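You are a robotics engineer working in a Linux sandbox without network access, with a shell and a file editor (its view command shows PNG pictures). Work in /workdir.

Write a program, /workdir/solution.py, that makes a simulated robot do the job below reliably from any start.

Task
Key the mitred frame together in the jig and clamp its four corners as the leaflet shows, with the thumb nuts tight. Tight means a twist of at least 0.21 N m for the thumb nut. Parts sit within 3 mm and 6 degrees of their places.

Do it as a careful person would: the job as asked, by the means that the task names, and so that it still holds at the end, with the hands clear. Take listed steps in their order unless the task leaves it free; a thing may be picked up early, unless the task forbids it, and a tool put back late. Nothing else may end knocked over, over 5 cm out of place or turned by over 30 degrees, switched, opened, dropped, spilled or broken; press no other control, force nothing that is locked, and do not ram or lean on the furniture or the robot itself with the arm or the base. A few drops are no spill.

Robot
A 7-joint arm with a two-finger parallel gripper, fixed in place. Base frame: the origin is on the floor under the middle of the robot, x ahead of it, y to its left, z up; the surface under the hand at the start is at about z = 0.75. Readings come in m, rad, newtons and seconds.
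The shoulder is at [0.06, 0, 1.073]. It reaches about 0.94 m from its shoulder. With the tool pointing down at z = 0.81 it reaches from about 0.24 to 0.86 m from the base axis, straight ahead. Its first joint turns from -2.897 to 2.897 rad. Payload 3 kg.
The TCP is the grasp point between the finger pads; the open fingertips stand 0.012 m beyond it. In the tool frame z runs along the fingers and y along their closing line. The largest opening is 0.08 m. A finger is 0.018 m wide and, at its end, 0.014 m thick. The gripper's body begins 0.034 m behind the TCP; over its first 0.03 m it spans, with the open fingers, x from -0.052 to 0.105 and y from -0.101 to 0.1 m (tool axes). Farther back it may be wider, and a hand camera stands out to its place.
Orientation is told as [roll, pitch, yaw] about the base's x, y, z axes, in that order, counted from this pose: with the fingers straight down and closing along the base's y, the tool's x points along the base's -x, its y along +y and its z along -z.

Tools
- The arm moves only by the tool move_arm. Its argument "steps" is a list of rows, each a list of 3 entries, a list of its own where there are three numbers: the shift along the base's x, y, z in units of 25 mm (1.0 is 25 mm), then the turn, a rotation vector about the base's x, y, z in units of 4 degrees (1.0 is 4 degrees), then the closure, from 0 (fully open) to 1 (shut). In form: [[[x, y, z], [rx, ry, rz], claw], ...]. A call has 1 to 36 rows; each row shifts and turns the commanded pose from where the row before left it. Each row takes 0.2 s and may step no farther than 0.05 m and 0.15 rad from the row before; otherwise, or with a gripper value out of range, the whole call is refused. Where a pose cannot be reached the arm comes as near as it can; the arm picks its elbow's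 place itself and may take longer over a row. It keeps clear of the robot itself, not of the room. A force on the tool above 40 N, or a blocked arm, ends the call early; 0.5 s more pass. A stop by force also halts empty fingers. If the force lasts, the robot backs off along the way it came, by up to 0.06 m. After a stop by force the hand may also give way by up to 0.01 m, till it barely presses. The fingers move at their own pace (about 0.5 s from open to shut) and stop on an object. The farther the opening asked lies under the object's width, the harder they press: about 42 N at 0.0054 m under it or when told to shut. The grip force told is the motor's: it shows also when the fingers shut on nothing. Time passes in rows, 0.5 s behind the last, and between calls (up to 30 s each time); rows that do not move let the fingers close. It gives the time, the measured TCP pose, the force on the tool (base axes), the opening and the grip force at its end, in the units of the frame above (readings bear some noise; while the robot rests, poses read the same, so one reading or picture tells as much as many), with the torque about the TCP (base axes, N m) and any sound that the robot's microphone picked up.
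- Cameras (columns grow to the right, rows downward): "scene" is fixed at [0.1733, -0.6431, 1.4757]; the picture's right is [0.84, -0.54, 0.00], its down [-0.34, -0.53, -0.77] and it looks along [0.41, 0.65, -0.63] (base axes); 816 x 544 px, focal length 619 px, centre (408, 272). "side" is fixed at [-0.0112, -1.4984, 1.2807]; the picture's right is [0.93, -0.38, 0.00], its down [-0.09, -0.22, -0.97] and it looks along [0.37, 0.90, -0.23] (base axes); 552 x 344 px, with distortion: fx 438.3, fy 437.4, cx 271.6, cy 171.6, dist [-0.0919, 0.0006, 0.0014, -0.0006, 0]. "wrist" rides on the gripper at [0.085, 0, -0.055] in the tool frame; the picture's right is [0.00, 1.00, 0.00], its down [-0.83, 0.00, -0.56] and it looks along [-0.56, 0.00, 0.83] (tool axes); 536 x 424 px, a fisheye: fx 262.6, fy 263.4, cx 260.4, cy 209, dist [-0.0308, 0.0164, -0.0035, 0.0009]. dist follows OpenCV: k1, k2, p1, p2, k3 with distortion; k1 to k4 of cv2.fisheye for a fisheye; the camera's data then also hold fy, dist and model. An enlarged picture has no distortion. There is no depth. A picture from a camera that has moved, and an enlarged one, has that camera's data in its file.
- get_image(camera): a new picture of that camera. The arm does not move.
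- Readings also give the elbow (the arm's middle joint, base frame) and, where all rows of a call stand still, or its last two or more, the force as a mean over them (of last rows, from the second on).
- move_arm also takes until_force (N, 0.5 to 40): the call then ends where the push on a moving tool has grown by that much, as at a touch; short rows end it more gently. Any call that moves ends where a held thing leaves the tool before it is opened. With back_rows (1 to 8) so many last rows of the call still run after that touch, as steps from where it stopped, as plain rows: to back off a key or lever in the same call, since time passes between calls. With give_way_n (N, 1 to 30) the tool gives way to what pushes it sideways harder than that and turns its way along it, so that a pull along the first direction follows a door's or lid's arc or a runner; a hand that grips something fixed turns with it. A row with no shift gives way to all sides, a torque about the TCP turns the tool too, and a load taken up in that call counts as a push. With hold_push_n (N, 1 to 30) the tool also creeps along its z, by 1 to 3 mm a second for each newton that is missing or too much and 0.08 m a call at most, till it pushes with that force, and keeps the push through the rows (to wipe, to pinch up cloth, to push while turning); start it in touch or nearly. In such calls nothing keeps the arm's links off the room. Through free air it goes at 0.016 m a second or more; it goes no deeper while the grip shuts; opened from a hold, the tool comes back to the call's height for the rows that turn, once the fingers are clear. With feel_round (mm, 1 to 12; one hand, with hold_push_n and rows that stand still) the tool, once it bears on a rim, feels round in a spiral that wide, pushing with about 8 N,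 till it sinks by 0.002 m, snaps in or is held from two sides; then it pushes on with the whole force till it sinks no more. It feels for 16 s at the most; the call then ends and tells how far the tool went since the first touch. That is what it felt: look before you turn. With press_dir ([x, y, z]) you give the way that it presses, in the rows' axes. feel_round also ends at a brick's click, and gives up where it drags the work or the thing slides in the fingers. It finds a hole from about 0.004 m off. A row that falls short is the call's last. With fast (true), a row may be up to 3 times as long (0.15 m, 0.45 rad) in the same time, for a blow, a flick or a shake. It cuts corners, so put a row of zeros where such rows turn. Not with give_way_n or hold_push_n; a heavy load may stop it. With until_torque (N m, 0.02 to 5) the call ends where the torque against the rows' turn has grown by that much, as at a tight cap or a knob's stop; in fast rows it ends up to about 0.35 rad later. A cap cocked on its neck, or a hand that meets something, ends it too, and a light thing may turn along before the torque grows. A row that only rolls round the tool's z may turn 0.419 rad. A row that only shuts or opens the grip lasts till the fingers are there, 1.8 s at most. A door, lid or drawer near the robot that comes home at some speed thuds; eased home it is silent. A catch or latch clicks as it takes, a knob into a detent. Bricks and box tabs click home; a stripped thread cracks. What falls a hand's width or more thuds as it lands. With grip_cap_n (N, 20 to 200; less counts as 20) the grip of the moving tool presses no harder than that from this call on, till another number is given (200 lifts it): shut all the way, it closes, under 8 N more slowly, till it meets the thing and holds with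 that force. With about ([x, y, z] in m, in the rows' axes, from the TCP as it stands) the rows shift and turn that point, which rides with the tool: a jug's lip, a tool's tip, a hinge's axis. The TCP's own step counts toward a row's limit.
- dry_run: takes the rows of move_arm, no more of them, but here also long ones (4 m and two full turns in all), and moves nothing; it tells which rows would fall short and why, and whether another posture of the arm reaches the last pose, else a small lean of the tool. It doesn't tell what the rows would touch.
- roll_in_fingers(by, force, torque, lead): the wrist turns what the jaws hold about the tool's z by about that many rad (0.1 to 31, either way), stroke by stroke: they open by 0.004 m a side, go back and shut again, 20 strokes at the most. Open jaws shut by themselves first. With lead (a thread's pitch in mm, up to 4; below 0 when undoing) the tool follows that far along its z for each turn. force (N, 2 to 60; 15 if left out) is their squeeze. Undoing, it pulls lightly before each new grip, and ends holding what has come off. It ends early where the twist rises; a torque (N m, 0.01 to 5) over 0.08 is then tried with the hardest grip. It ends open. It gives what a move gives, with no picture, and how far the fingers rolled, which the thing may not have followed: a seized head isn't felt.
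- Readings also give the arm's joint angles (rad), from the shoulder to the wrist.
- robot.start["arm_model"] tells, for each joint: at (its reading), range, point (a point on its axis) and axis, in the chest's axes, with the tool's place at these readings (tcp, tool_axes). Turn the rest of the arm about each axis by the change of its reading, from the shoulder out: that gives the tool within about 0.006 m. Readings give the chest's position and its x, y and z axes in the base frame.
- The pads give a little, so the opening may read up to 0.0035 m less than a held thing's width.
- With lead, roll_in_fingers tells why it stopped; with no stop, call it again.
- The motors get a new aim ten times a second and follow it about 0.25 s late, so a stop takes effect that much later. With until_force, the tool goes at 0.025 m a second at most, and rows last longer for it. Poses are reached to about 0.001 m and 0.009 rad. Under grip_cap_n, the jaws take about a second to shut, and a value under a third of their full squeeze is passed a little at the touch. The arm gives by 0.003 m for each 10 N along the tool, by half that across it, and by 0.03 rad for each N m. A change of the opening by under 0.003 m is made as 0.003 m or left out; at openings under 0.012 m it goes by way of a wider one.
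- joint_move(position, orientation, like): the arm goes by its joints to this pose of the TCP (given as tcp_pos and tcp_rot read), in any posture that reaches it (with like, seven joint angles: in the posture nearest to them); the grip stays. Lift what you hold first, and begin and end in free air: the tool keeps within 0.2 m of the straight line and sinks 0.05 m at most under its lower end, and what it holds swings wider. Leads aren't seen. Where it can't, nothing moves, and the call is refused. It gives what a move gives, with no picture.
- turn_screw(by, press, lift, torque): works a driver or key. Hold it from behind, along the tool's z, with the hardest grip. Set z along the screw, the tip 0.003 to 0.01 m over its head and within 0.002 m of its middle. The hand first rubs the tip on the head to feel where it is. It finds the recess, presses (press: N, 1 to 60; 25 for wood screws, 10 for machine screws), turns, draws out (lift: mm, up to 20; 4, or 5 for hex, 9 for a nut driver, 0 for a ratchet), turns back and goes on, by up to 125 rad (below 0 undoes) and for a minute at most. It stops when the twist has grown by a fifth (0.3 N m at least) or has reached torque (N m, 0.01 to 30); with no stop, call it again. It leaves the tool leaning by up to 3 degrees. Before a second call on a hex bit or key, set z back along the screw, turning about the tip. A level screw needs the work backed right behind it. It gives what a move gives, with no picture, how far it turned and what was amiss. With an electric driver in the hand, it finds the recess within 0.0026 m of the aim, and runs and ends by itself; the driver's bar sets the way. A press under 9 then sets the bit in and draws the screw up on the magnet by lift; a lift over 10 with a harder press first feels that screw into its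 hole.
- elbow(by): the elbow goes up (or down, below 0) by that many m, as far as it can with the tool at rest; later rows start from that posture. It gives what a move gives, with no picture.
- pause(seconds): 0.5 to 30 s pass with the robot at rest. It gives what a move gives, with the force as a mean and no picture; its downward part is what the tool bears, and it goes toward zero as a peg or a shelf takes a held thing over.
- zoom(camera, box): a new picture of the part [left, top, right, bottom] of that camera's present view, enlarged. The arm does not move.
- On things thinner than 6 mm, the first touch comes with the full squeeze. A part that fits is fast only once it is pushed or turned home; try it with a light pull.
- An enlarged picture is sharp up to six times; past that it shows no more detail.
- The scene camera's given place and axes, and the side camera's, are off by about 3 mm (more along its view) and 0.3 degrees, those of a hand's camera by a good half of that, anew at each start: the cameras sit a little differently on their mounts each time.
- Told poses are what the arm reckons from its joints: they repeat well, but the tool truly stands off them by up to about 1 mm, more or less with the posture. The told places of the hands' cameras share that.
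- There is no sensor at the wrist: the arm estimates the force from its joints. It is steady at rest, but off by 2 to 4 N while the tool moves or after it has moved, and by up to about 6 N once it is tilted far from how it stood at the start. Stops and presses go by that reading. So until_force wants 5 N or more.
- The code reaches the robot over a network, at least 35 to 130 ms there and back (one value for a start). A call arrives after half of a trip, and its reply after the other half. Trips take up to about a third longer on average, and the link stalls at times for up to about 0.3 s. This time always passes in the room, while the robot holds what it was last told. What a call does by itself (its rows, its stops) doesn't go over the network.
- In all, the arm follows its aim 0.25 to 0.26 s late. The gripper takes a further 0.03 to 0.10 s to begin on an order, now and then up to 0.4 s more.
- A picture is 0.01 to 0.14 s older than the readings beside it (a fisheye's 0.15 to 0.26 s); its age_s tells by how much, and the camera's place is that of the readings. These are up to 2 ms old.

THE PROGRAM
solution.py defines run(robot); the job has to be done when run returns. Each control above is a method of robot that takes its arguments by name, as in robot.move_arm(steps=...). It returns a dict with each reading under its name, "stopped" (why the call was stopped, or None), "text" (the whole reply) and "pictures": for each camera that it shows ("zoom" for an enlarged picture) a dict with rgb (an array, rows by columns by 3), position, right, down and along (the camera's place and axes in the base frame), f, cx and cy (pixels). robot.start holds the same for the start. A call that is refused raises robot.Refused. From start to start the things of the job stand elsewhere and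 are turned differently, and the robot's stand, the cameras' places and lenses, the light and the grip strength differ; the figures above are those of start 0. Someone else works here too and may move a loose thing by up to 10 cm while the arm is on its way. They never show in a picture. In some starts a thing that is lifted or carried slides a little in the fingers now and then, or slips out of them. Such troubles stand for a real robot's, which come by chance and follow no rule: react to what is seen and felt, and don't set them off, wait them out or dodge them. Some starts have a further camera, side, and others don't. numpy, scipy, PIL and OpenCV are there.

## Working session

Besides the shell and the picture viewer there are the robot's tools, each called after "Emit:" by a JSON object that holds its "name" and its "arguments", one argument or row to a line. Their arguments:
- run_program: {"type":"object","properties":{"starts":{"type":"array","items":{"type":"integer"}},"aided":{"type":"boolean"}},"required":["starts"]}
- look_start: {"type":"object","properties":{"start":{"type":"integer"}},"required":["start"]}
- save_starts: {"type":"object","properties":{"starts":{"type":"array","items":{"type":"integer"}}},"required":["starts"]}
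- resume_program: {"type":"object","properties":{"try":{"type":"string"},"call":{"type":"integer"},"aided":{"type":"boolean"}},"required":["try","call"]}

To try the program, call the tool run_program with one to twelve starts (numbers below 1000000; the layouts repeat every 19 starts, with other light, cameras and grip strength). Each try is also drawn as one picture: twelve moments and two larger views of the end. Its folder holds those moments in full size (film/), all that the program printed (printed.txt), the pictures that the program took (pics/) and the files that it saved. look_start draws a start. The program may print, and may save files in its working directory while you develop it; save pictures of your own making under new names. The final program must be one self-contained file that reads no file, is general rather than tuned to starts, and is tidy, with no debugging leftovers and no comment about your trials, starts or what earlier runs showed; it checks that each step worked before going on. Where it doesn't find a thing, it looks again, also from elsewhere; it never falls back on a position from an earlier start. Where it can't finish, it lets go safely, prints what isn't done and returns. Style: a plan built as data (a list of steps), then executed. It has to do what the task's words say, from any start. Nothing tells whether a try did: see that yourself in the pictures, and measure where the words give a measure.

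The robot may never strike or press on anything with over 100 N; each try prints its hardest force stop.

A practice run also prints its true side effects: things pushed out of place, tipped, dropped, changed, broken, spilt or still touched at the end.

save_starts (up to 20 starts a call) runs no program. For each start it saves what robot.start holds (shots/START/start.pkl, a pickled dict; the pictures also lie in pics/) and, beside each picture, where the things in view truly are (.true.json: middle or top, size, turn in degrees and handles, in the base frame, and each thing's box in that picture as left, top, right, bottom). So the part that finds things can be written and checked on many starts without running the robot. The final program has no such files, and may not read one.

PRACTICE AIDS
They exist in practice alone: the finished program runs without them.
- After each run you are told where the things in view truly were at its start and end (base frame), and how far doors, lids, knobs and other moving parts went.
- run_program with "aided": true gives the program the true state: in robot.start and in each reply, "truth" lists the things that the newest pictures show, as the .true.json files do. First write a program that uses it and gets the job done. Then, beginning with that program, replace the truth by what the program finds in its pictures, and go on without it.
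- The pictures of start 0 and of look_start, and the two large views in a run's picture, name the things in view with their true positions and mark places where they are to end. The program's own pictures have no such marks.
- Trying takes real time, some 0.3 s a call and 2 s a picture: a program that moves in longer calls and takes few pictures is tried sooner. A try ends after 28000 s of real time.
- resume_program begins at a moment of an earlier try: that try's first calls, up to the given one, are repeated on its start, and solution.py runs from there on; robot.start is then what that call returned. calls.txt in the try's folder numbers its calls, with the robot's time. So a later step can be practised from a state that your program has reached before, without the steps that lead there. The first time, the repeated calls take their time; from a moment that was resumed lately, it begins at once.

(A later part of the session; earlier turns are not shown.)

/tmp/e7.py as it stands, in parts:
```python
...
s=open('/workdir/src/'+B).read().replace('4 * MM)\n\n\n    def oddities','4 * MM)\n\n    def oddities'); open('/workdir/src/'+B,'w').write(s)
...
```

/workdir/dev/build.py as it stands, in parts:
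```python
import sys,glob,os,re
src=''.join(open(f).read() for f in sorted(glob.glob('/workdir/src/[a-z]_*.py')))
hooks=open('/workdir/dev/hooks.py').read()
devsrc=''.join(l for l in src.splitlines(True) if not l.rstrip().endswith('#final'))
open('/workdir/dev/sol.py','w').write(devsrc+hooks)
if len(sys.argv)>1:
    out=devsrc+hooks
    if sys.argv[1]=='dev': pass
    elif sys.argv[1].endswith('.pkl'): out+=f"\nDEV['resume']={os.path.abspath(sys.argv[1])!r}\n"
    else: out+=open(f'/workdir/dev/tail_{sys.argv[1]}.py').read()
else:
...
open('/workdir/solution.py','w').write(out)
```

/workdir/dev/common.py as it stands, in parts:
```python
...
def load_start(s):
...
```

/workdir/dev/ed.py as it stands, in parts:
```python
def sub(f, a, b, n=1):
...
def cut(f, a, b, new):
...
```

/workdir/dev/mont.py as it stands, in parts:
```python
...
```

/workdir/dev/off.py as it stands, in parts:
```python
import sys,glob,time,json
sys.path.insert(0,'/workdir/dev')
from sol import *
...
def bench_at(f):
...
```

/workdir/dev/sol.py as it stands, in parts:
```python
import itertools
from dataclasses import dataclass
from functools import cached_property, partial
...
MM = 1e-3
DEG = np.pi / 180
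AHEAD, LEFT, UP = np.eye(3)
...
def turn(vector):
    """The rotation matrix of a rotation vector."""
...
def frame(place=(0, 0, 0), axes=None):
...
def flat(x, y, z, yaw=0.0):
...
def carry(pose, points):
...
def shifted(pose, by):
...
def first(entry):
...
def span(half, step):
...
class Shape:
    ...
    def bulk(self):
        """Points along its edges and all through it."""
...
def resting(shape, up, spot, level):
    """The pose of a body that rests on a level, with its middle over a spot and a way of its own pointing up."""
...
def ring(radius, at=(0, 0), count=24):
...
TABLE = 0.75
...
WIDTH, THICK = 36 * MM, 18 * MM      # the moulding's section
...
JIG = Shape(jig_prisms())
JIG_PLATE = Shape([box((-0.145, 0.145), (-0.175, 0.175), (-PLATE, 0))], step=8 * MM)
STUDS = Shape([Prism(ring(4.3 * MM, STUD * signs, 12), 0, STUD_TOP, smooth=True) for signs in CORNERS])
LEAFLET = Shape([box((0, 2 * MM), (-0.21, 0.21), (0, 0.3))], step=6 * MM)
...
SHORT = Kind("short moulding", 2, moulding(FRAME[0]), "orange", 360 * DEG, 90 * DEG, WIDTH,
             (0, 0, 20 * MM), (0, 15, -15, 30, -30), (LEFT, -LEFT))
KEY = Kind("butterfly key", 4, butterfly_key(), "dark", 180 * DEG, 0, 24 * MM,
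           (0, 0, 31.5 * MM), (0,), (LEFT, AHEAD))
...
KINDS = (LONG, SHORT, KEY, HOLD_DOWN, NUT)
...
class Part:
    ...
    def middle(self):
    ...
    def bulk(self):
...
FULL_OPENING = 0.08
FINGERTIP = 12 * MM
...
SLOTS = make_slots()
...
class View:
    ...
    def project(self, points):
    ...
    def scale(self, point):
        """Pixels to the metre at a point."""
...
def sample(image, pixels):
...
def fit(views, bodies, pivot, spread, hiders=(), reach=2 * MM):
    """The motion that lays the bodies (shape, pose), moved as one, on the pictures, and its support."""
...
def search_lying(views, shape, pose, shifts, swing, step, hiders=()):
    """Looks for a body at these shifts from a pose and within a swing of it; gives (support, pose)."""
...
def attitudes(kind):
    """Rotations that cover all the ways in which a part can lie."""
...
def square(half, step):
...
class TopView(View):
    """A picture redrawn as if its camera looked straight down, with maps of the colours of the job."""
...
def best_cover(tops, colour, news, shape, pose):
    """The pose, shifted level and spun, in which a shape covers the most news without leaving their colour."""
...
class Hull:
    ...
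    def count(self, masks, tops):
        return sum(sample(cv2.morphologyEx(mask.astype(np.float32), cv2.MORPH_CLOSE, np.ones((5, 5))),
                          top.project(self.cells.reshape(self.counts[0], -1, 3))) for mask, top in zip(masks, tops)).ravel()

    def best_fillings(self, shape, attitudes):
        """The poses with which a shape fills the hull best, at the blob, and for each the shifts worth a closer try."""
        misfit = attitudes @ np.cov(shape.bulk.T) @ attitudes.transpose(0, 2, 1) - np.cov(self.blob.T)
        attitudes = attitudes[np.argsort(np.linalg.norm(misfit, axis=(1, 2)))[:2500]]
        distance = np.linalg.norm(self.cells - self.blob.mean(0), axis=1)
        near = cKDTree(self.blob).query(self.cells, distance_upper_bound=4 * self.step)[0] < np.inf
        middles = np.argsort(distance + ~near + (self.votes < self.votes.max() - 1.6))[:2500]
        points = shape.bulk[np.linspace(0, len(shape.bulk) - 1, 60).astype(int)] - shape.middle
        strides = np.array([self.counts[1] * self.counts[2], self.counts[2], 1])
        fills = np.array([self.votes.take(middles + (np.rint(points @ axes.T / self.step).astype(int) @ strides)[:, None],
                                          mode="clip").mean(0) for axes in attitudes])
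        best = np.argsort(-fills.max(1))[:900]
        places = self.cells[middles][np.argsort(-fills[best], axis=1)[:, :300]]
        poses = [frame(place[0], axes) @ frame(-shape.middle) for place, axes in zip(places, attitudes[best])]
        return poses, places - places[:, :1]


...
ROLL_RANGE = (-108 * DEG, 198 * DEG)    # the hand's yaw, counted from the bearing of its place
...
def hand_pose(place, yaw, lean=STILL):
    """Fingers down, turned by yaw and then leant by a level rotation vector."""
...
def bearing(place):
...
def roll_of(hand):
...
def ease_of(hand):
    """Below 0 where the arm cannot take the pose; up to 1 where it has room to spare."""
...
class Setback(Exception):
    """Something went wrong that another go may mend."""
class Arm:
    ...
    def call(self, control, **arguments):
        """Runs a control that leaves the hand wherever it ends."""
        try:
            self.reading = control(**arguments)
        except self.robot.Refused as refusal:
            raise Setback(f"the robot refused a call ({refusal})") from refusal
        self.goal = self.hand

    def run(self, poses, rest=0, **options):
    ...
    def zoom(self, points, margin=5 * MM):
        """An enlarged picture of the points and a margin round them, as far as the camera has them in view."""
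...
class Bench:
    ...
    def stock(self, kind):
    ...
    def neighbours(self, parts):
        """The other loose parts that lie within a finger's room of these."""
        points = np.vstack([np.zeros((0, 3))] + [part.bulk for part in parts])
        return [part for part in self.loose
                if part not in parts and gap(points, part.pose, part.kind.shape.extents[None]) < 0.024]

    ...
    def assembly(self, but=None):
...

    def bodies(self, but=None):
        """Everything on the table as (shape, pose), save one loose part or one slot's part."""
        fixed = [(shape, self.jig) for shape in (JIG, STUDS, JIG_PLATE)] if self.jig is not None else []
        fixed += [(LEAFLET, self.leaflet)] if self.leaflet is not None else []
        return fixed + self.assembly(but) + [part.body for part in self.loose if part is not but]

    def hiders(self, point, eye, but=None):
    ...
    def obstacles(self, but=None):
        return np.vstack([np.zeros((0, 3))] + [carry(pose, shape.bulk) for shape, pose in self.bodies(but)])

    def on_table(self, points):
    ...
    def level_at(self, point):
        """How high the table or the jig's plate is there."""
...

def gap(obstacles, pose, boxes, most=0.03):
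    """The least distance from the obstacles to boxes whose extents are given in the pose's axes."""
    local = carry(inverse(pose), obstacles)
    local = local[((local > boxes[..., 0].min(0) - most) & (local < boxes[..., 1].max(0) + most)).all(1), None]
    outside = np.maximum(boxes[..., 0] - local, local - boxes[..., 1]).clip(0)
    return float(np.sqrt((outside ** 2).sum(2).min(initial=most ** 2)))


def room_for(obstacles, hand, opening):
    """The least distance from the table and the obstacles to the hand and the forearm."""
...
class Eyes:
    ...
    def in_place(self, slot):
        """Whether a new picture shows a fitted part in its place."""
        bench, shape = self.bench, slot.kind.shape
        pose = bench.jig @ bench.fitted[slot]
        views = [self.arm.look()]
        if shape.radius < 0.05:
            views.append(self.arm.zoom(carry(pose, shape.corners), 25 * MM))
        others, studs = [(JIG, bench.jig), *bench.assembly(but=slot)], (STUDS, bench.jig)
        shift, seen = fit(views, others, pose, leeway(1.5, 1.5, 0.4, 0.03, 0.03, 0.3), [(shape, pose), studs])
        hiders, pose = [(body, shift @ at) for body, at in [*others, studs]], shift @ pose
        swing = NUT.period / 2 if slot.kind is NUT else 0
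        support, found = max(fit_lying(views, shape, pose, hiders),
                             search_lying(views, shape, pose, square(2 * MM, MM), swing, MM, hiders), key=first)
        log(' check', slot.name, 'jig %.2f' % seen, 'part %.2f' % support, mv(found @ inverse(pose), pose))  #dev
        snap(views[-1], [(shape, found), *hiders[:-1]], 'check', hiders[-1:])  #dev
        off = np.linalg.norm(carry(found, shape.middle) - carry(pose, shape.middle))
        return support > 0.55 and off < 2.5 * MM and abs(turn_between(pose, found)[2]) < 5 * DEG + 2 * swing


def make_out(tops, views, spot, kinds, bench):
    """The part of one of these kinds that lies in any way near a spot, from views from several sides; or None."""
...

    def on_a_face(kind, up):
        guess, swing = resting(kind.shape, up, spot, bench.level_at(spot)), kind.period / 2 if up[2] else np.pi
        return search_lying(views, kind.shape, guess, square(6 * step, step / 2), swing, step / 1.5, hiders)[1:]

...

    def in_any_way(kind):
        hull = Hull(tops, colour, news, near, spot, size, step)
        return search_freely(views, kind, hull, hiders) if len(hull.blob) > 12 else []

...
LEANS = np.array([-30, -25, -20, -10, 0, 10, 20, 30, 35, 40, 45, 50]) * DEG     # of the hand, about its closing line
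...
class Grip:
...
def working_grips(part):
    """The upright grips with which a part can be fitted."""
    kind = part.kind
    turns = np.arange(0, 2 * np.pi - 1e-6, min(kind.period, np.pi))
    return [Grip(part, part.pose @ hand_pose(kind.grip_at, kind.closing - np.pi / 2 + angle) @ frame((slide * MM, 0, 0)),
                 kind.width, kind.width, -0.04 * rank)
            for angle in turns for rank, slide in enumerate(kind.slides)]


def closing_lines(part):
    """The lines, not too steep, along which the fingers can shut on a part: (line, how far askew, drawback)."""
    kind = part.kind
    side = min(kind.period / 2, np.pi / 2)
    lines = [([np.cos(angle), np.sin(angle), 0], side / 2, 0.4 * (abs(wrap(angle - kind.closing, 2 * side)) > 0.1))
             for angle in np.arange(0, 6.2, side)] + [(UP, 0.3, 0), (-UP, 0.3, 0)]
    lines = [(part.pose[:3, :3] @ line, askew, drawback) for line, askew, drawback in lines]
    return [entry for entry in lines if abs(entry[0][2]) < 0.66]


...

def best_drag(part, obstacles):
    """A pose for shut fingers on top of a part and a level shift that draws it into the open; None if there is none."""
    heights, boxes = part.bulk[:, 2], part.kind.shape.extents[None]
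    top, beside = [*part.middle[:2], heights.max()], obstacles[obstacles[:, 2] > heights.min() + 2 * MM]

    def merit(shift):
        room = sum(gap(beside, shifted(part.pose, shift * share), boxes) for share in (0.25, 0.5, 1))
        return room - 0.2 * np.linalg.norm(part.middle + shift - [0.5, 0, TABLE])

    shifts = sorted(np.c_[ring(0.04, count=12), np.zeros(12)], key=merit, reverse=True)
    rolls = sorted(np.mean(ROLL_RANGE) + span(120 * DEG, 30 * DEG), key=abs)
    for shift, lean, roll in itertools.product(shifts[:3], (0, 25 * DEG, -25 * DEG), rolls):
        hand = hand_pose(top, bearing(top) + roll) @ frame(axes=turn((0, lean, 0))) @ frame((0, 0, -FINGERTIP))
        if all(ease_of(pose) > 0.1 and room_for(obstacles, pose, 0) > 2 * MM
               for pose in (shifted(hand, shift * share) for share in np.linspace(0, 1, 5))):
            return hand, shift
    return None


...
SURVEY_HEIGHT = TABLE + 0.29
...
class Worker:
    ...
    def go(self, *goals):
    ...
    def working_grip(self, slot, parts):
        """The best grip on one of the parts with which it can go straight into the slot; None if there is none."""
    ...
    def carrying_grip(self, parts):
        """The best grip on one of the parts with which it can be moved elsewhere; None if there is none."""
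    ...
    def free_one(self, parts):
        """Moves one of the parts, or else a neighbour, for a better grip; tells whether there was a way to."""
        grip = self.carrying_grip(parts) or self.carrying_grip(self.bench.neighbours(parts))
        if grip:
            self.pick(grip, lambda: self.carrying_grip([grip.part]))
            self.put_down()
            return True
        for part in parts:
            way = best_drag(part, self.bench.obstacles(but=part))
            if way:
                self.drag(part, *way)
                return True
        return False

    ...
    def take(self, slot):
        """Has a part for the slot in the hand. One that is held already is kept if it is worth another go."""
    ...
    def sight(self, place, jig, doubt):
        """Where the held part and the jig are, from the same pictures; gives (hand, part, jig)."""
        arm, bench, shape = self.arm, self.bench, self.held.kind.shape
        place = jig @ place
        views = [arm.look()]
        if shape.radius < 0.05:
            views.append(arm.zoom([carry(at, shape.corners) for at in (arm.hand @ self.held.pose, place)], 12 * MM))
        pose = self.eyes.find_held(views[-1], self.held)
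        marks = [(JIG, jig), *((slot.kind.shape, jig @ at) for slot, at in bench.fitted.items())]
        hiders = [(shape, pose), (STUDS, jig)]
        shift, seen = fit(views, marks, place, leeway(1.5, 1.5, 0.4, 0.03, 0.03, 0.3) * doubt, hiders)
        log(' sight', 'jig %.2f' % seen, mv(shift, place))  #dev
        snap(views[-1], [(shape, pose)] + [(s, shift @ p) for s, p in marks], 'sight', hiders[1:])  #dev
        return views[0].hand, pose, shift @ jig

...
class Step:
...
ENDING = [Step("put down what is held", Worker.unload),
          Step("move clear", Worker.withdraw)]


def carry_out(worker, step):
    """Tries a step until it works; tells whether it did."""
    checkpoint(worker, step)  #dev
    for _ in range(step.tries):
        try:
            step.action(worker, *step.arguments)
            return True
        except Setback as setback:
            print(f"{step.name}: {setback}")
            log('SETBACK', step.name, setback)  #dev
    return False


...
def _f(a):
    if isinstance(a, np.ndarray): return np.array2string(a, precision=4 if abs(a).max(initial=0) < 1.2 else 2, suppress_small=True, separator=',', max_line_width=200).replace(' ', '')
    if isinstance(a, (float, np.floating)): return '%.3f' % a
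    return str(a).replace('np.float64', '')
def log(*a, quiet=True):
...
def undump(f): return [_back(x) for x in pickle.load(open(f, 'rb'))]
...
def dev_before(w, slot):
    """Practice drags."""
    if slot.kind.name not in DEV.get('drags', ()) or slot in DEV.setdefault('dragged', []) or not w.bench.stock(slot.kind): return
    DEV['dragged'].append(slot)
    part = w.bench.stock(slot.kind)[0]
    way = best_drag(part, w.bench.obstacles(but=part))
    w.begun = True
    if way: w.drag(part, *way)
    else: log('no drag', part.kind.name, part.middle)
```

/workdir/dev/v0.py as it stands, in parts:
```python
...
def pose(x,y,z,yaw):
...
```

View /workdir/runs/033_start60/film.png

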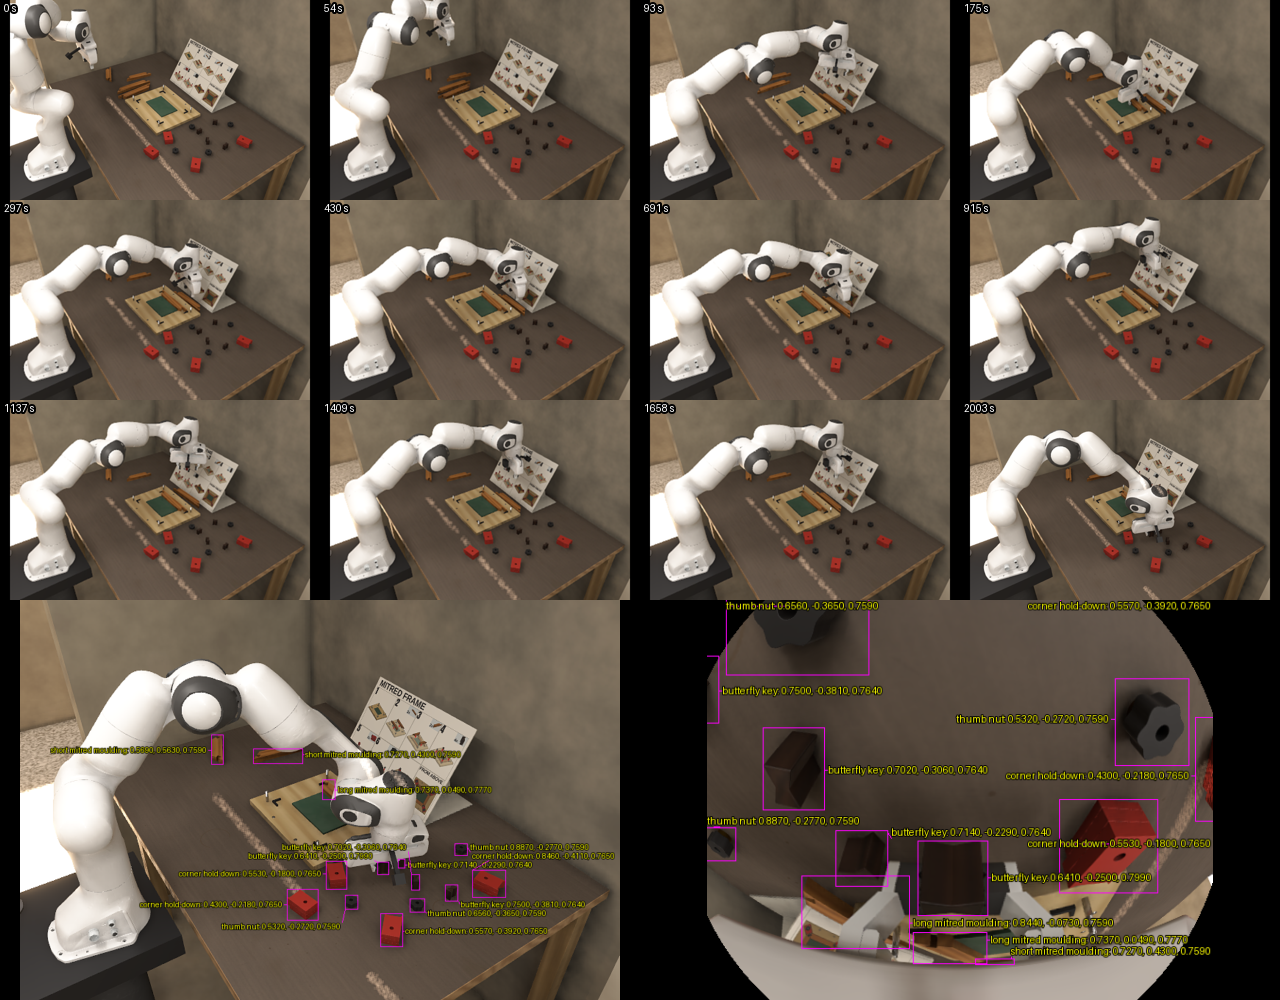

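```bash
cd /workdir; cat > /tmp/e2.py <<'E'
import sys; sys.path.insert(0,'/workdir/dev')
from ed import *
sub(B,'''    def bodies(self, but=None):
        """Everything on the table as (shape, pose), save one loose part or one slot's part."""
        fixed = [(shape, self.jig) for shape in (JIG, STUDS, JIG_PLATE)] if self.jig is not None else []
        fixed += [(LEAFLET, self.leaflet)] if self.leaflet is not None else []
        return fixed + self.assembly(but) + [part.body for part in self.loose if part is not but]
''','''    def fixtures(self):
        fixed = [(JIG, self.jig), (STUDS, self.jig), (JIG_PLATE, self.jig), (LEAFLET, self.leaflet)]
        return [(shape, pose) for shape, pose in fixed if pose is not None]

    def bodies(self, but=None):
        """Everything on the table as (shape, pose), save one loose part or one slot's part."""
        return self.fixtures() + self.assembly(but) + [part.body for part in self.loose if part is not but]
''')
sub(B,'''        return np.vstack([np.zeros((0, 3))] + [carry(pose, shape.bulk) for shape, pose in self.bodies(but)])
''','''        return bulk_of(self.bodies(but))
''')
sub(B,'''        points = np.vstack([np.zeros((0, 3))] + [part.bulk for part in parts])
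''','''        points = bulk_of(part.body for part in parts)
''')
sub(B,'''def gap(obstacles''','''def bulk_of(bodies):
    return np.vstack([np.zeros((0, 3))] + [carry(pose, shape.bulk) for shape, pose in bodies])


def gap(obstacles''')
cut(G,'def best_drag(','    rolls = sorted(','''def ways_out(part, bench):
    """The level ways in which a part can slide towards open ground within reach, the best first."""
    walls = bulk_of(bench.fixtures() + bench.assembly())
    over = walls[:, 2] - part.bulk[:, 2].min()
    ways, lengths = ring(1, count=24), np.arange(0, 0.35, 0.01)
    spots = part.middle[:2] + ways[:, None] * lengths[:, None]
    room = cKDTree(walls[(over > 2 * MM) & (over < 0.07), :2]).query(spots)[0]
    blocked = np.minimum.accumulate(room, 1) < min(room[0, 0], part.kind.width / 2) - 4 * MM
    remote = np.maximum(abs(np.linalg.norm(spots, axis=2) - 0.6) - 0.15, 0)
    merits = np.minimum(room, 0.07) - 0.06 * lengths - 0.25 * remote - blocked
    return np.c_[ways, np.zeros(len(ways))][np.argsort(-merits[:, 2:].max(1))]


def best_drag(part, bench):
    """A pose for shut fingers on top of a part and a shift that draws it towards the open; None if there is none."""
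    top, obstacles = [*part.middle[:2], part.bulk[:, 2].max()], bench.obstacles(but=part)
''')
sub(G,'itertools.product(shifts[:3], (0,','itertools.product(0.04 * ways_out(part, bench)[:3], (0,')
sub(W,'best_drag(part, self.bench.obstacles(but=part))','best_drag(part, self.bench)')
E
python3 /tmp/e2.py; sed -i 's/best_drag(part, w.bench.obstacles(but=part))/best_drag(part, w.bench)/' dev/hooks.py; cat dev/ed.py; python3 dev/build.py drops; grep -n "def best_drag" -A14 src/f_grips.py
cat > dev/t_drag.py <<'E'
from off import *
import sol
from multiprocessing import Pool
def sim(a):
    f,kind,at,yaw=a
    b=bench_at(f); w=Worker.__new__(Worker); w.bench=b
    p=b.stock(KINDS[kind])[0]; k=p.kind
    p.pose=flat(*at,TABLE,yaw*DEG)@frame(-k.shape.middle*[1,1,0]); out=[]
    slot=next(s for s in SLOTS if s.kind is k)
    for i in range(14):
        if w.working_grip(slot,[p]) or w.carrying_grip([p]): out.append('GRIP'); break
        g=w.carrying_grip(b.neighbours([p]))
        if g: b.loose.remove(g.part); out.append('nb'); continue
        way=best_drag(p,b)
        if not way: out.append('STUCK'); break
        p.pose=shifted(p.pose,way[1]); out.append('(%.3f %.3f)'%tuple(p.middle[:2]))
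    return k.name,at,' '.join(out)
f='/workdir/runs/033_start60/ck/114.pkl'
b=bench_at(f); print(b.leaflet[:3,3],b.jig[:3,3])
jobs=[(f,0,(0.85,-0.01),90),(f,0,(0.83,0.1),90),(f,1,(0.85,0.15),-90),(f,2,(0.87,0.05),90),(f,2,(0.82,0.05),0),(f,3,(0.85,0.05),90),(f,4,(0.866,0.1),0),(f,4,(0.826,0.0),0),(f,0,(0.5,0.05),90),(f,0,(0.7,0.245),0),(f,4,(0.98,-0.3),0),(f,3,(0.25,0.0),0)]
for r in Pool(2).imap(sim,jobs): print(*r,flush=True)
E
time dev/py dev/t_drag.py
```

```text
def sub(f, a, b, n=1):
    f='/workdir/src/'+f
    s=open(f).read()
    assert s.count(a)>=1, (f,a)
    assert n!=1 or s.count(a)==1, (f,a,s.count(a))
    open(f,'w').write(s.replace(a,b))
def cut(f, a, b, new):
    f='/workdir/src/'+f
    s=open(f).read(); i=s.index(a); j=s.index(b,i) if b else len(s)
    open(f,'w').write(s[:i]+new+s[j:])
A,P,V,R,B,G,W,H=[x+'.py' for x in 'a_geom b_parts c_vision d_arm e_bench f_grips g_worker h_plan'.split()]
124:def best_drag(part, bench):
125-    """A pose for shut fingers on top of a part and a shift that draws it towards the open; None if there is none."""
126-    top, obstacles = [*part.middle[:2], part.bulk[:, 2].max()], bench.obstacles(but=part)
127-    rolls = sorted(np.mean(ROLL_RANGE) + span(120 * DEG, 30 * DEG), key=abs)
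128-    for shift, lean, roll in itertools.product(0.04 * ways_out(part, bench)[:3], (0, 25 * DEG, -25 * DEG), rolls):
129-        hand = hand_pose(top, bearing(top) + roll) @ frame(axes=turn((0, lean, 0))) @ frame((0, 0, -FINGERTIP))
130-        if all(ease_of(pose) > 0.1 and room_for(obstacles, pose, 0) > 2 * MM
131-               for pose in (shifted(hand, shift * share) for share in np.linspace(0, 1, 5))):
132-            return hand, shift
133-    return None
134-
135-
136-def best_place(kind, place, hold, obstacles):
137-    """Of a place's likes the one that suits the hold best, as (ease, pose); the ease is below 0 if none does."""
138-    boxes = hand_boxes(kind.width + 8 * MM)
[0.882 0.073 0.753] [0.665 0.051 0.768]
long moulding (0.85, -0.01) (0.850 -0.050) (0.840 -0.089) nb (0.829 -0.127) GRIP
long moulding (0.83, 0.1) (0.830 0.060) (0.830 0.020) (0.830 -0.020) (0.830 -0.060) (0.830 -0.100) nb GRIP
short moulding (0.85, 0.15) STUCK
butterfly key (0.87, 0.05) (0.860 0.011) GRIP
butterfly key (0.82, 0.05) (0.820 0.010) GRIP
hold-down (0.85, 0.05) GRIP
thumb nut (0.866, 0.1) (0.856 0.139) GRIP
thumb nut (0.826, 0.0) STUCK
long moulding (0.5, 0.05) (0.460 0.050) GRIP
long moulding (0.7, 0.245) (0.690 0.284) GRIP
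thumb nut (0.98, -0.3) STUCK
hold-down (0.25, 0.0) GRIP
real	1m27.203s
user	2m26.429s
sys	0m17.921s
```

```bash
cd /workdir; cat > /tmp/e3.py <<'E'
import sys; sys.path.insert(0,'/workdir/dev')
from ed import *
cut(G,'    rolls = sorted(np.mean','        hand = hand_pose(top','''    rolls, leans = sorted(np.mean(ROLL_RANGE) + span(120 * DEG, 15 * DEG), key=abs), sorted(LEANS[::2], key=abs)
    for shift, lean, roll in itertools.product(0.04 * ways_out(part, bench)[:5], leans, rolls):
''')
sub(G,'room_for(obstacles, pose, 0) > 2 * MM','room_for(obstacles, pose, 0) > 0.8 * MM')
E
python3 /tmp/e3.py; python3 dev/build.py drops; sed -i 's/^jobs=.*/jobs=[(f,1,(0.85,0.15),-90),(f,4,(0.826,0.0),0),(f,4,(0.826,0.19),0),(f,1,(0.835,0.05),-90),(f,4,(0.95,-0.2),0),(f,1,(0.85,0.2),-90)]/' dev/t_drag.py; time dev/py dev/t_drag.py
```

```text
[0.882 0.073 0.753] [0.665 0.051 0.768]
short moulding (0.85, 0.15) (0.850 0.190) (0.830 0.225) (0.810 0.259) GRIP
thumb nut (0.826, 0.0) (0.826 -0.040) (0.826 -0.080) (0.826 -0.120) GRIP
thumb nut (0.826, 0.19) GRIP
short moulding (0.835, 0.05) STUCK
thumb nut (0.95, -0.2) STUCK
short moulding (0.85, 0.2) (0.830 0.235) (0.795 0.255) GRIP
real	1m8.479s
user	1m19.407s
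sys	0m12.907s
```

```bash
cd /workdir; cat > dev/t_d2.py <<'E'
from off import *
b=bench_at('/workdir/runs/033_start60/ck/114.pkl')
p=b.stock(SHORT)[0];k=p.kind
p.pose=flat(0.835,0.05,TABLE,-90*DEG)@frame(-k.shape.middle*[1,1,0])
print(ways_out(p,b)[:6])
top,ob=[*p.middle[:2],p.bulk[:,2].max()],b.obstacles(but=p)
for lean in LEANS[::2]:
    print(round(lean/DEG),[ (round(ease_of(h),1),round(room_for(ob,h,0)*1e3)) for roll in np.mean(ROLL_RANGE)+span(120*DEG,15*DEG) for h in [hand_pose(top, bearing(top) + roll) @ frame(axes=turn((0, lean, 0))) @ frame((0, 0, -FINGERTIP))] if ease_of(h)>0.1 and room_for(ob,h,0)>0])
print([(q.kind.name,q.middle) for q in b.loose if np.linalg.norm(q.middle-p.middle)<0.2])
E
dev/py dev/t_d2.py | sed 's/np.float64//g'
```

```text
[[-0.    -1.     0.   ]
 [ 0.     1.     0.   ]
 [ 0.5   -0.866  0.   ]
 [ 0.5    0.866  0.   ]
 [ 0.259 -0.966  0.   ]
 [ 0.259  0.966  0.   ]]
-30 []
-20 []
0 [(1.0, 0), (1.0, 0), (1.0, 0), (1.0, 0), (1.0, 0), (1.0, 0)]
20 []
35 []
45 []
[('short moulding', array([0.835, 0.05 , 0.759])), ('long moulding', array([ 0.852, -0.01 ,  0.759]))]
```

```bash
cd /workdir; tail -2 runs/033_start61/calls.txt; cat > solution.py <<'E'
def run(robot):
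    r = robot.get_image(camera="scene")
    for t in r.get("truth", []):
        if "moulding" in t["name"]:
            print(t)
    robot.zoom(camera="wrist", box=[120, 20, 400, 300])
E
```

```text
319 468.2 s move_arm
320 468.3 s get_image
```

Emit:
{"name": "resume_program", "arguments": {
  "try": "033_start61",
  "call": 320,
  "aided": true
}}

```text
start 61: the program ran to its end; ended at 468 s after 2 calls; force stops 0; side effects: none; picture: runs/034_start61/film.png
truly, at the start (base frame, m): long mitred moulding middle [0.537, 0.259, 0.759], turned 180.0 degrees; short mitred moulding middle [0.665, 0.41, 0.759], turned 0.0 degrees; long mitred moulding middle [0.603, 0.345, 0.759], turned 5.0 degrees; short mitred moulding middle [0.61, 0.549, 0.759], turned 67.0 degrees; butterfly key middle [0.652, -0.307, 0.764], turned -126.0 degrees; corner hold-down middle [0.763, -0.44, 0.765], turned -24.0 degrees; butterfly key middle [0.626, -0.379, 0.764], turned -13.0 degrees; corner hold-down middle [0.556, -0.235, 0.765], turned -134.0 degrees; butterfly key middle [0.87, -0.234, 0.764], turned 7.0 degrees; corner hold-down middle [0.433, 0.031, 0.765], turned 87.0 degrees; butterfly key middle [0.785, -0.248, 0.764], turned 164.0 degrees; corner hold-down middle [0.329, -0.212, 0.765], turned 38.0 degrees; thumb nut middle [0.466, -0.145, 0.759], turned -37.0 degrees; thumb nut middle [0.685, -0.19, 0.759], turned 86.0 degrees; thumb nut middle [0.563, -0.319, 0.759], turned 175.0 degrees; thumb nut middle [0.447, -0.248, 0.759], turned -173.0 degrees
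truly, at the end (base frame, m): long mitred moulding middle [0.593, 0.051, 0.777], turned -90.0 degrees; short mitred moulding middle [0.666, 0.152, 0.777], turned -180.0 degrees; long mitred moulding middle [0.737, 0.05, 0.777], turned -90.0 degrees; short mitred moulding middle [0.665, -0.052, 0.777], turned 180.0 degrees; butterfly key middle [0.652, -0.307, 0.764], turned -126.0 degrees; corner hold-down middle [0.763, -0.44, 0.765], turned -24.0 degrees; butterfly key middle [0.626, -0.379, 0.764], turned -13.0 degrees; corner hold-down middle [0.556, -0.235, 0.765], turned -134.0 degrees; butterfly key middle [0.87, -0.234, 0.764], turned 7.0 degrees; corner hold-down middle [0.43, 0.037, 0.765], turned 89.0 degrees; butterfly key middle [0.785, -0.248, 0.764], turned 164.0 degrees; corner hold-down middle [0.329, -0.212, 0.765], turned 38.0 degrees; thumb nut middle [0.466, -0.145, 0.759], turned -37.0 degrees; thumb nut middle [0.685, -0.19, 0.759], turned 86.0 degrees; thumb nut middle [0.563, -0.319, 0.759], turned 175.0 degrees; thumb nut middle [0.447, -0.248, 0.759], turned -173.0 degrees
{'name': 'long mitred moulding', 'centre': [0.593, 0.051, 0.777], 'size': [0.24, 0.036, 0.018], 'yaw': -90.0, 'tilt': 0, 'foot_top_z': [0.768, 0.786]}
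{'name': 'short mitred moulding', 'centre': [0.666, 0.152, 0.777], 'size': [0.18, 0.036, 0.018], 'yaw': -180.0, 'tilt': 0, 'foot_top_z': [0.768, 0.786]}
{'name': 'long mitred moulding', 'centre': [0.737, 0.05, 0.777], 'size': [0.24, 0.036, 0.018], 'yaw': -90.0, 'tilt': 180, 'foot_top_z': [0.768, 0.786]}
{'name': 'short mitred moulding', 'centre': [0.665, -0.052, 0.777], 'size': [0.18, 0.036, 0.018], 'yaw': 180.0, 'tilt': 180, 'foot_top_z': [0.768, 0.786]}
```

```bash
cd /workdir; python3 dev/build.py drops; grep -H "make out butterfly" runs/03[12]*/log.txt | awk '{print $1,$2,$7,$10}' | grep -v ",1\.\]" | grep -v "0.99[0-9]*\]" | sort -k3 -r | head -8; cat > dev/t_key.py <<'E'
from off import *
import sol
ims=[]
for f in sorted(glob.glob('/workdir/runs/032*/dumps/*stray.pkl')):
    src,tc,views,spot,ks,bench=undump(f)
    if ks!=[2]: continue
    p=make_out([TopView(v,tc) for v in src],views,spot,[KEY],bench)
    if p and abs(p.pose[2,2])<0.3 and p.support>0.7:
        row=[]
        for v in views:
            c=v.project(p.middle).astype(int); h=int(0.024*v.scale(p.middle))
            im=v.rgb[max(0,c[1]-h):c[1]+h,max(0,c[0]-h):c[0]+h].astype(np.float32)
            im=(255*(im/np.percentile(im,97)).clip(0,1)**0.8).astype(np.uint8)
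            row.append(cv2.resize(im,(400,400),interpolation=cv2.INTER_CUBIC))
        if len(row)==3: ims.append(np.hstack(row))
    if len(ims)==3: break
Image.fromarray(np.vstack(ims)).save('/workdir/viz/t1.png')
E
dev/py dev/t_key.py
```

```text
runs/032_start41/log.txt: 355.0 0.953 [-0.0003,1.,-0.0002]
runs/032_start41/log.txt: 407.3 0.917 [1.,-0.003,0.0049]
runs/032_start45/log.txt: 810.6 0.895 [0.0406,0.9988,0.0264]
runs/031_start45/log.txt: 647.0 0.843 [-0.0071,0.9997,-0.0233]
runs/032_start45/log.txt: 857.3 0.835 [0.9997,0.009,-0.0235]
runs/031_start45/log.txt: 445.5 0.831 [0.9991,0.0133,-0.0391]
runs/031_start43/log.txt: 561.2 0.822 [0.9995,0.0074,0.0305]
runs/032_start45/log.txt: 511.2 0.821 [0.0099,0.9979,0.0633]
```

View /workdir/viz/t1.png

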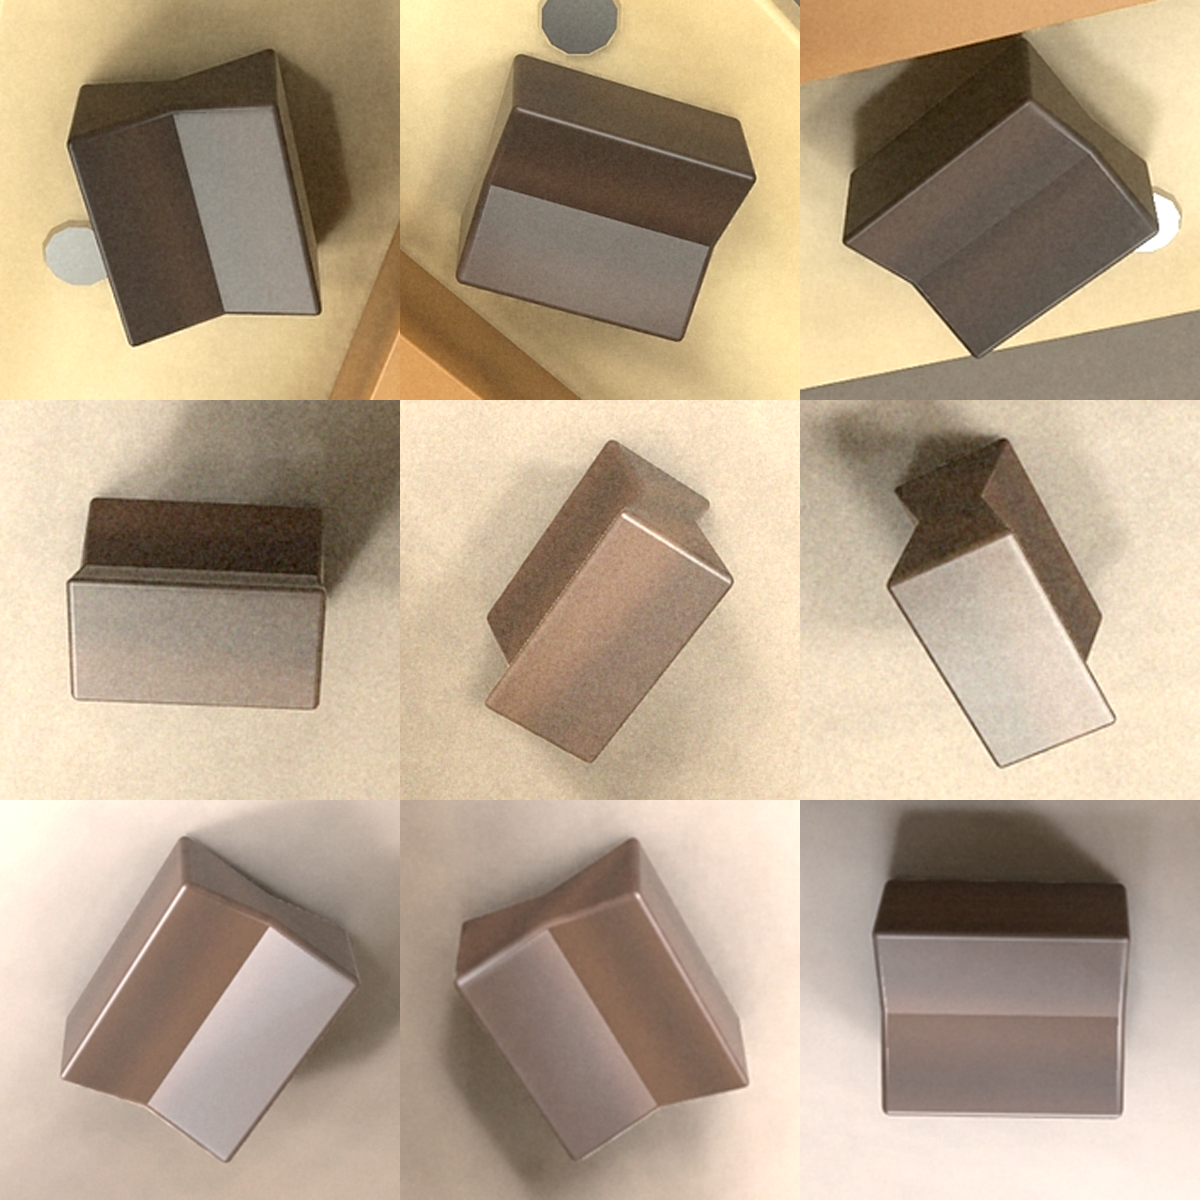

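```bash
cd /workdir; cat > /tmp/e4.py <<'E'
import sys; sys.path.insert(0,'/workdir/dev')
from ed import *
sub(A,'import itertools\n','''"""Keys the mitred frame together in its jig and clamps its four corners, in the leaflet's order.

Everything is found with the hand's camera, by laying models of the parts' edges on its pictures. Each part is
measured from close by before it is gripped, lined up with its place in pictures that show both, let down by feel
and checked once it is let go. A part that has been moved or has slipped is looked for again, and set upright if
it has tumbled. The thumb nuts are screwed down until the wrist feels them tight.

The plan is the list of steps at the end of this file. Poses are 4 by 4 matrices, in metres and radians.
"""
import itertools
''')
sub(R,'''        try:
            self.reading = control(**arguments)
        except self.robot.Refused as refusal:
            raise Setback(f"the robot refused a call ({refusal})") from refusal
''','''        self.reading = control(**arguments)
''')
sub(H,'''        except Setback as setback:
''','''        except (Setback, worker.arm.robot.Refused, *UNREADABLE) as setback:
''')
sub(H,'''            log('SETBACK', step.name, setback)  #dev
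''','''            log('SETBACK', step.name, setback, '' if isinstance(setback, Setback) else __import__('traceback').format_exc())  #dev
''')
sub(H,'''          Step("move clear", Worker.withdraw)]
''','''          Step("move clear", Worker.withdraw)]
UNREADABLE = (ValueError, IndexError, cv2.error)    # what comes of a picture that makes no sense
''')
E
python3 /tmp/e4.py; python3 dev/build.py; awk 'length>120 {print FILENAME": "FNR": "length": "$0}' solution.py; python3 -m pyflakes solution.py 2>&1 | head; python3 - <<'E'
import ast,re,collections
s=open('/workdir/solution.py').read(); t=ast.parse(s)
words=collections.Counter(re.findall(r'\w+',s))
for n in ast.walk(t):
    if isinstance(n,(ast.FunctionDef,ast.ClassDef)) and words[n.name]<2: print('unused',n.name)
    if isinstance(n,ast.Name) and isinstance(n.ctx,ast.Store) and words[n.id]<2: print('unused var',n.id)
    if isinstance(n,ast.Attribute) and isinstance(n.ctx,ast.Store) and words[n.attr]<2: print('unused attr',n.attr)
for f in ast.walk(t):
    if isinstance(f,ast.FunctionDef):
        st={n.id for n in ast.walk(f) if isinstance(n,ast.Name) and isinstance(n.ctx,ast.Store)}|{a.arg for a in f.args.args}
        ld={n.id for n in ast.walk(f) if isinstance(n,ast.Name) and isinstance(n.ctx,ast.Load)}
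        u=st-ld-{'_','self'}
        if u: print(f.name,u)
print(len(s.splitlines()))
E
grep -nE "log\(|snap\(|dump\(|DEV|dev_" solution.py; dev/py - <<'E'
from off import *
S=set()
for s in list(range(19))+list(range(100,160)):
    r=load_start(s)[0]
    S.add((tuple(np.round(r['chest position'],2)),tuple(np.round(r['arm_model']['point'][0],3))))
print(S)
E
```

```text
solution.py: 794: 124:                           top.project(self.cells.reshape(self.counts[0], -1, 3))) for mask, top in zip(masks, tops)).ravel()
solution.py: 805: 122:         fills = np.array([self.votes.take(middles + (np.rint(points @ axes.T / self.step).astype(int) @ strides)[:, None],
solution.py: 1278: 122:         return search_lying(views, kind.shape, guess, square(6 * step, step / 2), kind.period / 2, step / 1.5, hiders)[1:]
solution.py: 1332: 121:     return [Grip(part, part.pose @ hand_pose(kind.grip_at, kind.closing - np.pi / 2 + angle) @ frame((slide * MM, 0, 0)),
solution.py: 1477: 121:     return next((pose for pose in poses if ease_of(pose) > 0.3 and room_for(obstacles, pose, FULL_OPENING) > 0.02), None)
solution.py: 1552: 121:             aloft = hand_pose((0.47 * np.cos(ahead), 0.47 * np.sin(ahead), SURVEY_HEIGHT), ahead + roll_of(arm.goal) / 2)
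python3.13: No module named pyflakes
unused __post_init__
in_place {'seen'}
sight {'seen'}
1967
706:        self.logs = np.log(self.smooth + 8)
{((np.float64(-0.0), np.float64(-0.0), np.float64(1.07)), (np.float64(0.06), np.float64(0.0), np.float64(0.0)))}
```

```bash
cd /workdir; cat > /tmp/e5.py <<'E'
import sys; sys.path.insert(0,'/workdir/dev')
from ed import *
cut(V,'''        return sum(sample(cv2.morphologyEx(mask.astype(np.float32)''','''    def best_fillings''','''        closed = [cv2.morphologyEx(mask.astype(np.float32), cv2.MORPH_CLOSE, np.ones((5, 5))) for mask in masks]
        cells = self.cells.reshape(self.counts[0], -1, 3)
        return sum(sample(mask, top.project(cells)) for mask, top in zip(closed, tops)).ravel()

''')
cut(V,'''        fills = np.array([self.votes.take''','''        best = np.argsort(-fills''','''        offsets = np.rint(points @ attitudes.transpose(0, 2, 1) / self.step).astype(int) @ strides
        fills = np.array([self.votes.take(middles + offset[:, None], mode="clip").mean(0) for offset in offsets])
''')
cut(B,'''    def on_a_face(kind, up):''','''    def in_any_way''','''    def round_about(guess, kind, swing):
        return search_lying(views, kind.shape, guess, square(6 * step, step / 2), swing, step / 1.5, hiders)[1:]

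    def on_a_face(kind, up):
        guess = resting(kind.shape, up, spot, bench.level_at(spot))
        return round_about(guess, kind, kind.period / 2 if up[2] else np.pi)

    def on_the_frame(kind):
        guess = resting(kind.shape, UP, spot, bench.jig[2, 3] + THICK)
        return round_about(best_cover(tops, colour, news, kind.shape, guess), kind, kind.period / 2)

''')
cut(G,'''    turns = np.arange(0, 2 * np.pi - 1e-6''','''

def closing_lines''','''    yaws = kind.closing - np.pi / 2 + np.arange(0, 2 * np.pi - 1e-6, min(kind.period, np.pi))
    return [Grip(part, part.pose @ hand_pose(kind.grip_at, yaw) @ frame((slide * MM, 0, 0)),
                 kind.width, kind.width, -0.04 * rank)
            for yaw in yaws for rank, slide in enumerate(kind.slides)]
''')
sub(G,'''    return next((pose for pose in poses if ease_of(pose) > 0.3 and room_for(obstacles, pose, FULL_OPENING) > 0.02), None)
''','''    safe = (pose for pose in poses if ease_of(pose) > 0.3 and room_for(obstacles, pose, FULL_OPENING) > 0.02)
    return next(safe, None)
''')
sub(W,'''            aloft = hand_pose((0.47 * np.cos(ahead), 0.47 * np.sin(ahead), SURVEY_HEIGHT), ahead + roll_of(arm.goal) / 2)
''','''            aloft = flat(0, 0, 0, ahead) @ hand_pose((0.47, 0, SURVEY_HEIGHT), roll_of(arm.goal) / 2)
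''')
sub(B,'shift, seen = fit(views, others','shift, _ = fit(views, others'); sub(B,"'jig %.2f' % seen","'jig %.2f' % _")
sub(W,'shift, seen = fit(views, marks','shift, _ = fit(views, marks'); sub(W,"'jig %.2f' % seen","'jig %.2f' % _")
E
python3 /tmp/e5.py; python3 dev/build.py; awk 'length>120 {print FILENAME": "FNR": "length": "$0}' solution.py; dev/py dev/t_stray.py '033_start6[1-3]/dumps/' '032_start45/dumps/01'; grep -h "make out" runs/033_start6[1-3]/log.txt | cut -c1-90 | head -30;  grep -h "make out" runs/032_start45/log.txt | cut -c1-90 | sed -n 8,20p
```

```text
33s61 001 2s long  0.84 [0.534,-0.045,0.779] 2nd 0.00
33s61 002 2s long  0.90 [0.37,0.169,0.76] 2nd 0.00
33s61 003 1s hold- 0.98 [0.428,0.037,0.765] 2nd 0.00
33s61 004 4s short 0.86 [0.495,-0.033,0.774] 2nd 0.00
33s61 005 1s short 0.87 [0.37,0.169,0.76] 2nd 0.00
33s61 006 4s short 0.84 [0.666,0.069,0.792] 2nd 0.00
33s61 007 1s short 0.80 [0.58,0.348,0.759] 2nd 0.00
33s62 001 14s short 0.85 [0.738,0.119,0.794] 2nd 0.20
33s62 002 1s short 0.90 [0.611,0.301,0.76] 2nd 0.00
33s62 003 1s short 0.92 [0.522,0.454,0.76] 2nd 0.00
33s62 004 1s short 0.78 [0.756,0.227,0.76] 2nd 0.00
33s63 001 2s long  0.77 [0.733,0.284,0.759] 2nd 0.00
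33s63 002 17s long  0.86 [0.724,0.175,0.792] 2nd 0.20
33s63 003 2s long  0.82 [0.579,0.349,0.76] 2nd 0.00
33s63 004 14s short 0.89 [0.643,0.17,0.781] 2nd 0.38
33s63 005 1s short 0.84 [0.58,0.35,0.759] 2nd 0.00
33s63 006 1s short 0.84 [0.55,0.408,0.76] 2nd 0.00
33s63 007 15s short 0.82 [0.647,-0.033,0.786] 2nd 0.24
33s63 008 1s short 0.83 [0.4,0.079,0.759] 2nd 0.00
32s45 010 0s butte 0.94 [0.581,-0.312,0.765] 2nd 0.00
32s45 011 0s butte 0.94 [0.608,0.326,0.765] 2nd 0.00
32s45 012 3s butte 0.89 [0.752,0.199,0.776] 2nd 0.23
32s45 013 1s butte 0.84 [0.617,0.305,0.762] 2nd 0.22
32s45 014 0s butte 0.87 [0.609,0.295,0.765] 2nd 0.00
32s45 015 16s hold- 0.91 [0.722,0.09,0.789] 2nd 0.25
32s45 016 1s hold- 0.97 [0.61,0.322,0.766] 2nd 0.00
32s45 017 1s hold- 0.96 [0.747,-0.196,0.765] 2nd 0.00
32s45 018 5s hold- 0.97 [0.595,0.285,0.766] 2nd 0.33
32s45 019 4s hold- 0.97 [0.603,0.324,0.782] 2nd 0.22
  85.1 make out long moulding 0.838 [0.5342,-0.0454,0.7788] up [-0.0512,0.055,0.9972]
 122.8 make out long moulding 0.905 [0.3702,0.1691,0.7596] up [-0.0012,0.0092,1.]
 147.6 make out hold-down 0.977 [0.4283,0.0371,0.7653] up [0.0049,-0.0023,1.]
 259.0 make out short moulding 0.857 [0.4955,-0.0329,0.7738] up [-0.1506,0.0593,0.9868]
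 327.9 make out short moulding 0.874 [0.3697,0.169,0.76] up [0.0027,-0.0032,1.]
 397.2 make out short moulding 0.843 [0.6664,0.0694,0.7918] up [-0.0616,-0.3688,0.9274]
 438.0 make out short moulding 0.796 [0.5797,0.3485,0.7591] up [0.0009,-0.0028,1.]
 218.9 make out short moulding 0.847 [0.7379,0.1188,0.7938] up [0.2021,-0.1042,0.9738]
 269.6 make out short moulding 0.895 [0.6107,0.3008,0.7602] up [-0.0005,-0.0006,1.]
 345.0 make out short moulding 0.918 [0.5219,0.4538,0.7602] up [-0.0021,-0.0043,1.]
 384.5 make out short moulding 0.781 [0.7559,0.2268,0.7602] up [-0.0013,0.0126,0.9999]
  93.0 make out long moulding 0.766 [0.7329,0.2835,0.7588] up [-0.0025,-0.0136,0.9999]
 190.5 make out long moulding 0.864 [0.7237,0.1753,0.7916] up [-0.15,0.0549,0.9872]
 247.1 make out long moulding 0.819 [0.5794,0.3492,0.7597] up [0.0039,0.0456,0.999]
 341.1 make out short moulding 0.891 [0.6426,0.1695,0.7807] up [0.0175,-0.1739,0.9846]
 393.9 make out short moulding 0.837 [0.5798,0.3497,0.7592] up [-0.0003,0.0057,1.]
 479.8 make out short moulding 0.844 [0.5497,0.4078,0.7595] up [-0.0006,0.0061,1.]
 553.8 make out short moulding 0.824 [0.647,-0.0327,0.7865] up [-0.1248,-0.1544,0.9801]
 613.1 make out short moulding 0.833 [0.4003,0.0794,0.7594] up [-0.0001,-0.0065,1.]
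 511.2 make out butterfly key 0.821 [0.674,0.3981,0.7585] up [0.0099,0.9979,0.0633]
 629.5 make out butterfly key 0.775 [0.6258,-0.287,0.7584] up [-0.0077,0.9999,0.0077]
 668.5 make out butterfly key 0.944 [0.5807,-0.3123,0.765] up [0.0021,0.0002,1.]
 749.2 make out butterfly key 0.939 [0.6075,0.3257,0.7647] up [0.0007,-0.0008,1.]
 810.6 make out butterfly key 0.895 [0.7517,0.1994,0.7765] up [0.0406,0.9988,0.0264]
 857.3 make out butterfly key 0.835 [0.617,0.3046,0.7622] up [0.9997,0.009,-0.0235]
 910.3 make out butterfly key 0.865 [0.6087,0.2947,0.765] up [-0.0202,0.0017,0.9998]
 999.2 make out hold-down 0.912 [0.7218,0.09,0.7894] up [-0.0015,0.0232,0.9997]
1052.7 make out hold-down 0.968 [0.6105,0.3217,0.7656] up [-0.0048,-0.0081,1.]
1125.6 make out hold-down 0.960 [0.7468,-0.1965,0.7655] up [0.0017,0.0193,0.9998]
1215.8 make out hold-down 0.972 [0.5946,0.2847,0.7655] up [-0.0039,-0.0056,-1.]
1267.4 make out hold-down 0.972 [0.6027,0.3237,0.7822] up [-1.,0.0012,-0.0038]
1329.9 make out hold-down 0.919 [0.6129,0.3212,0.7652] up [-0.0017,-0.018,0.9998]
```

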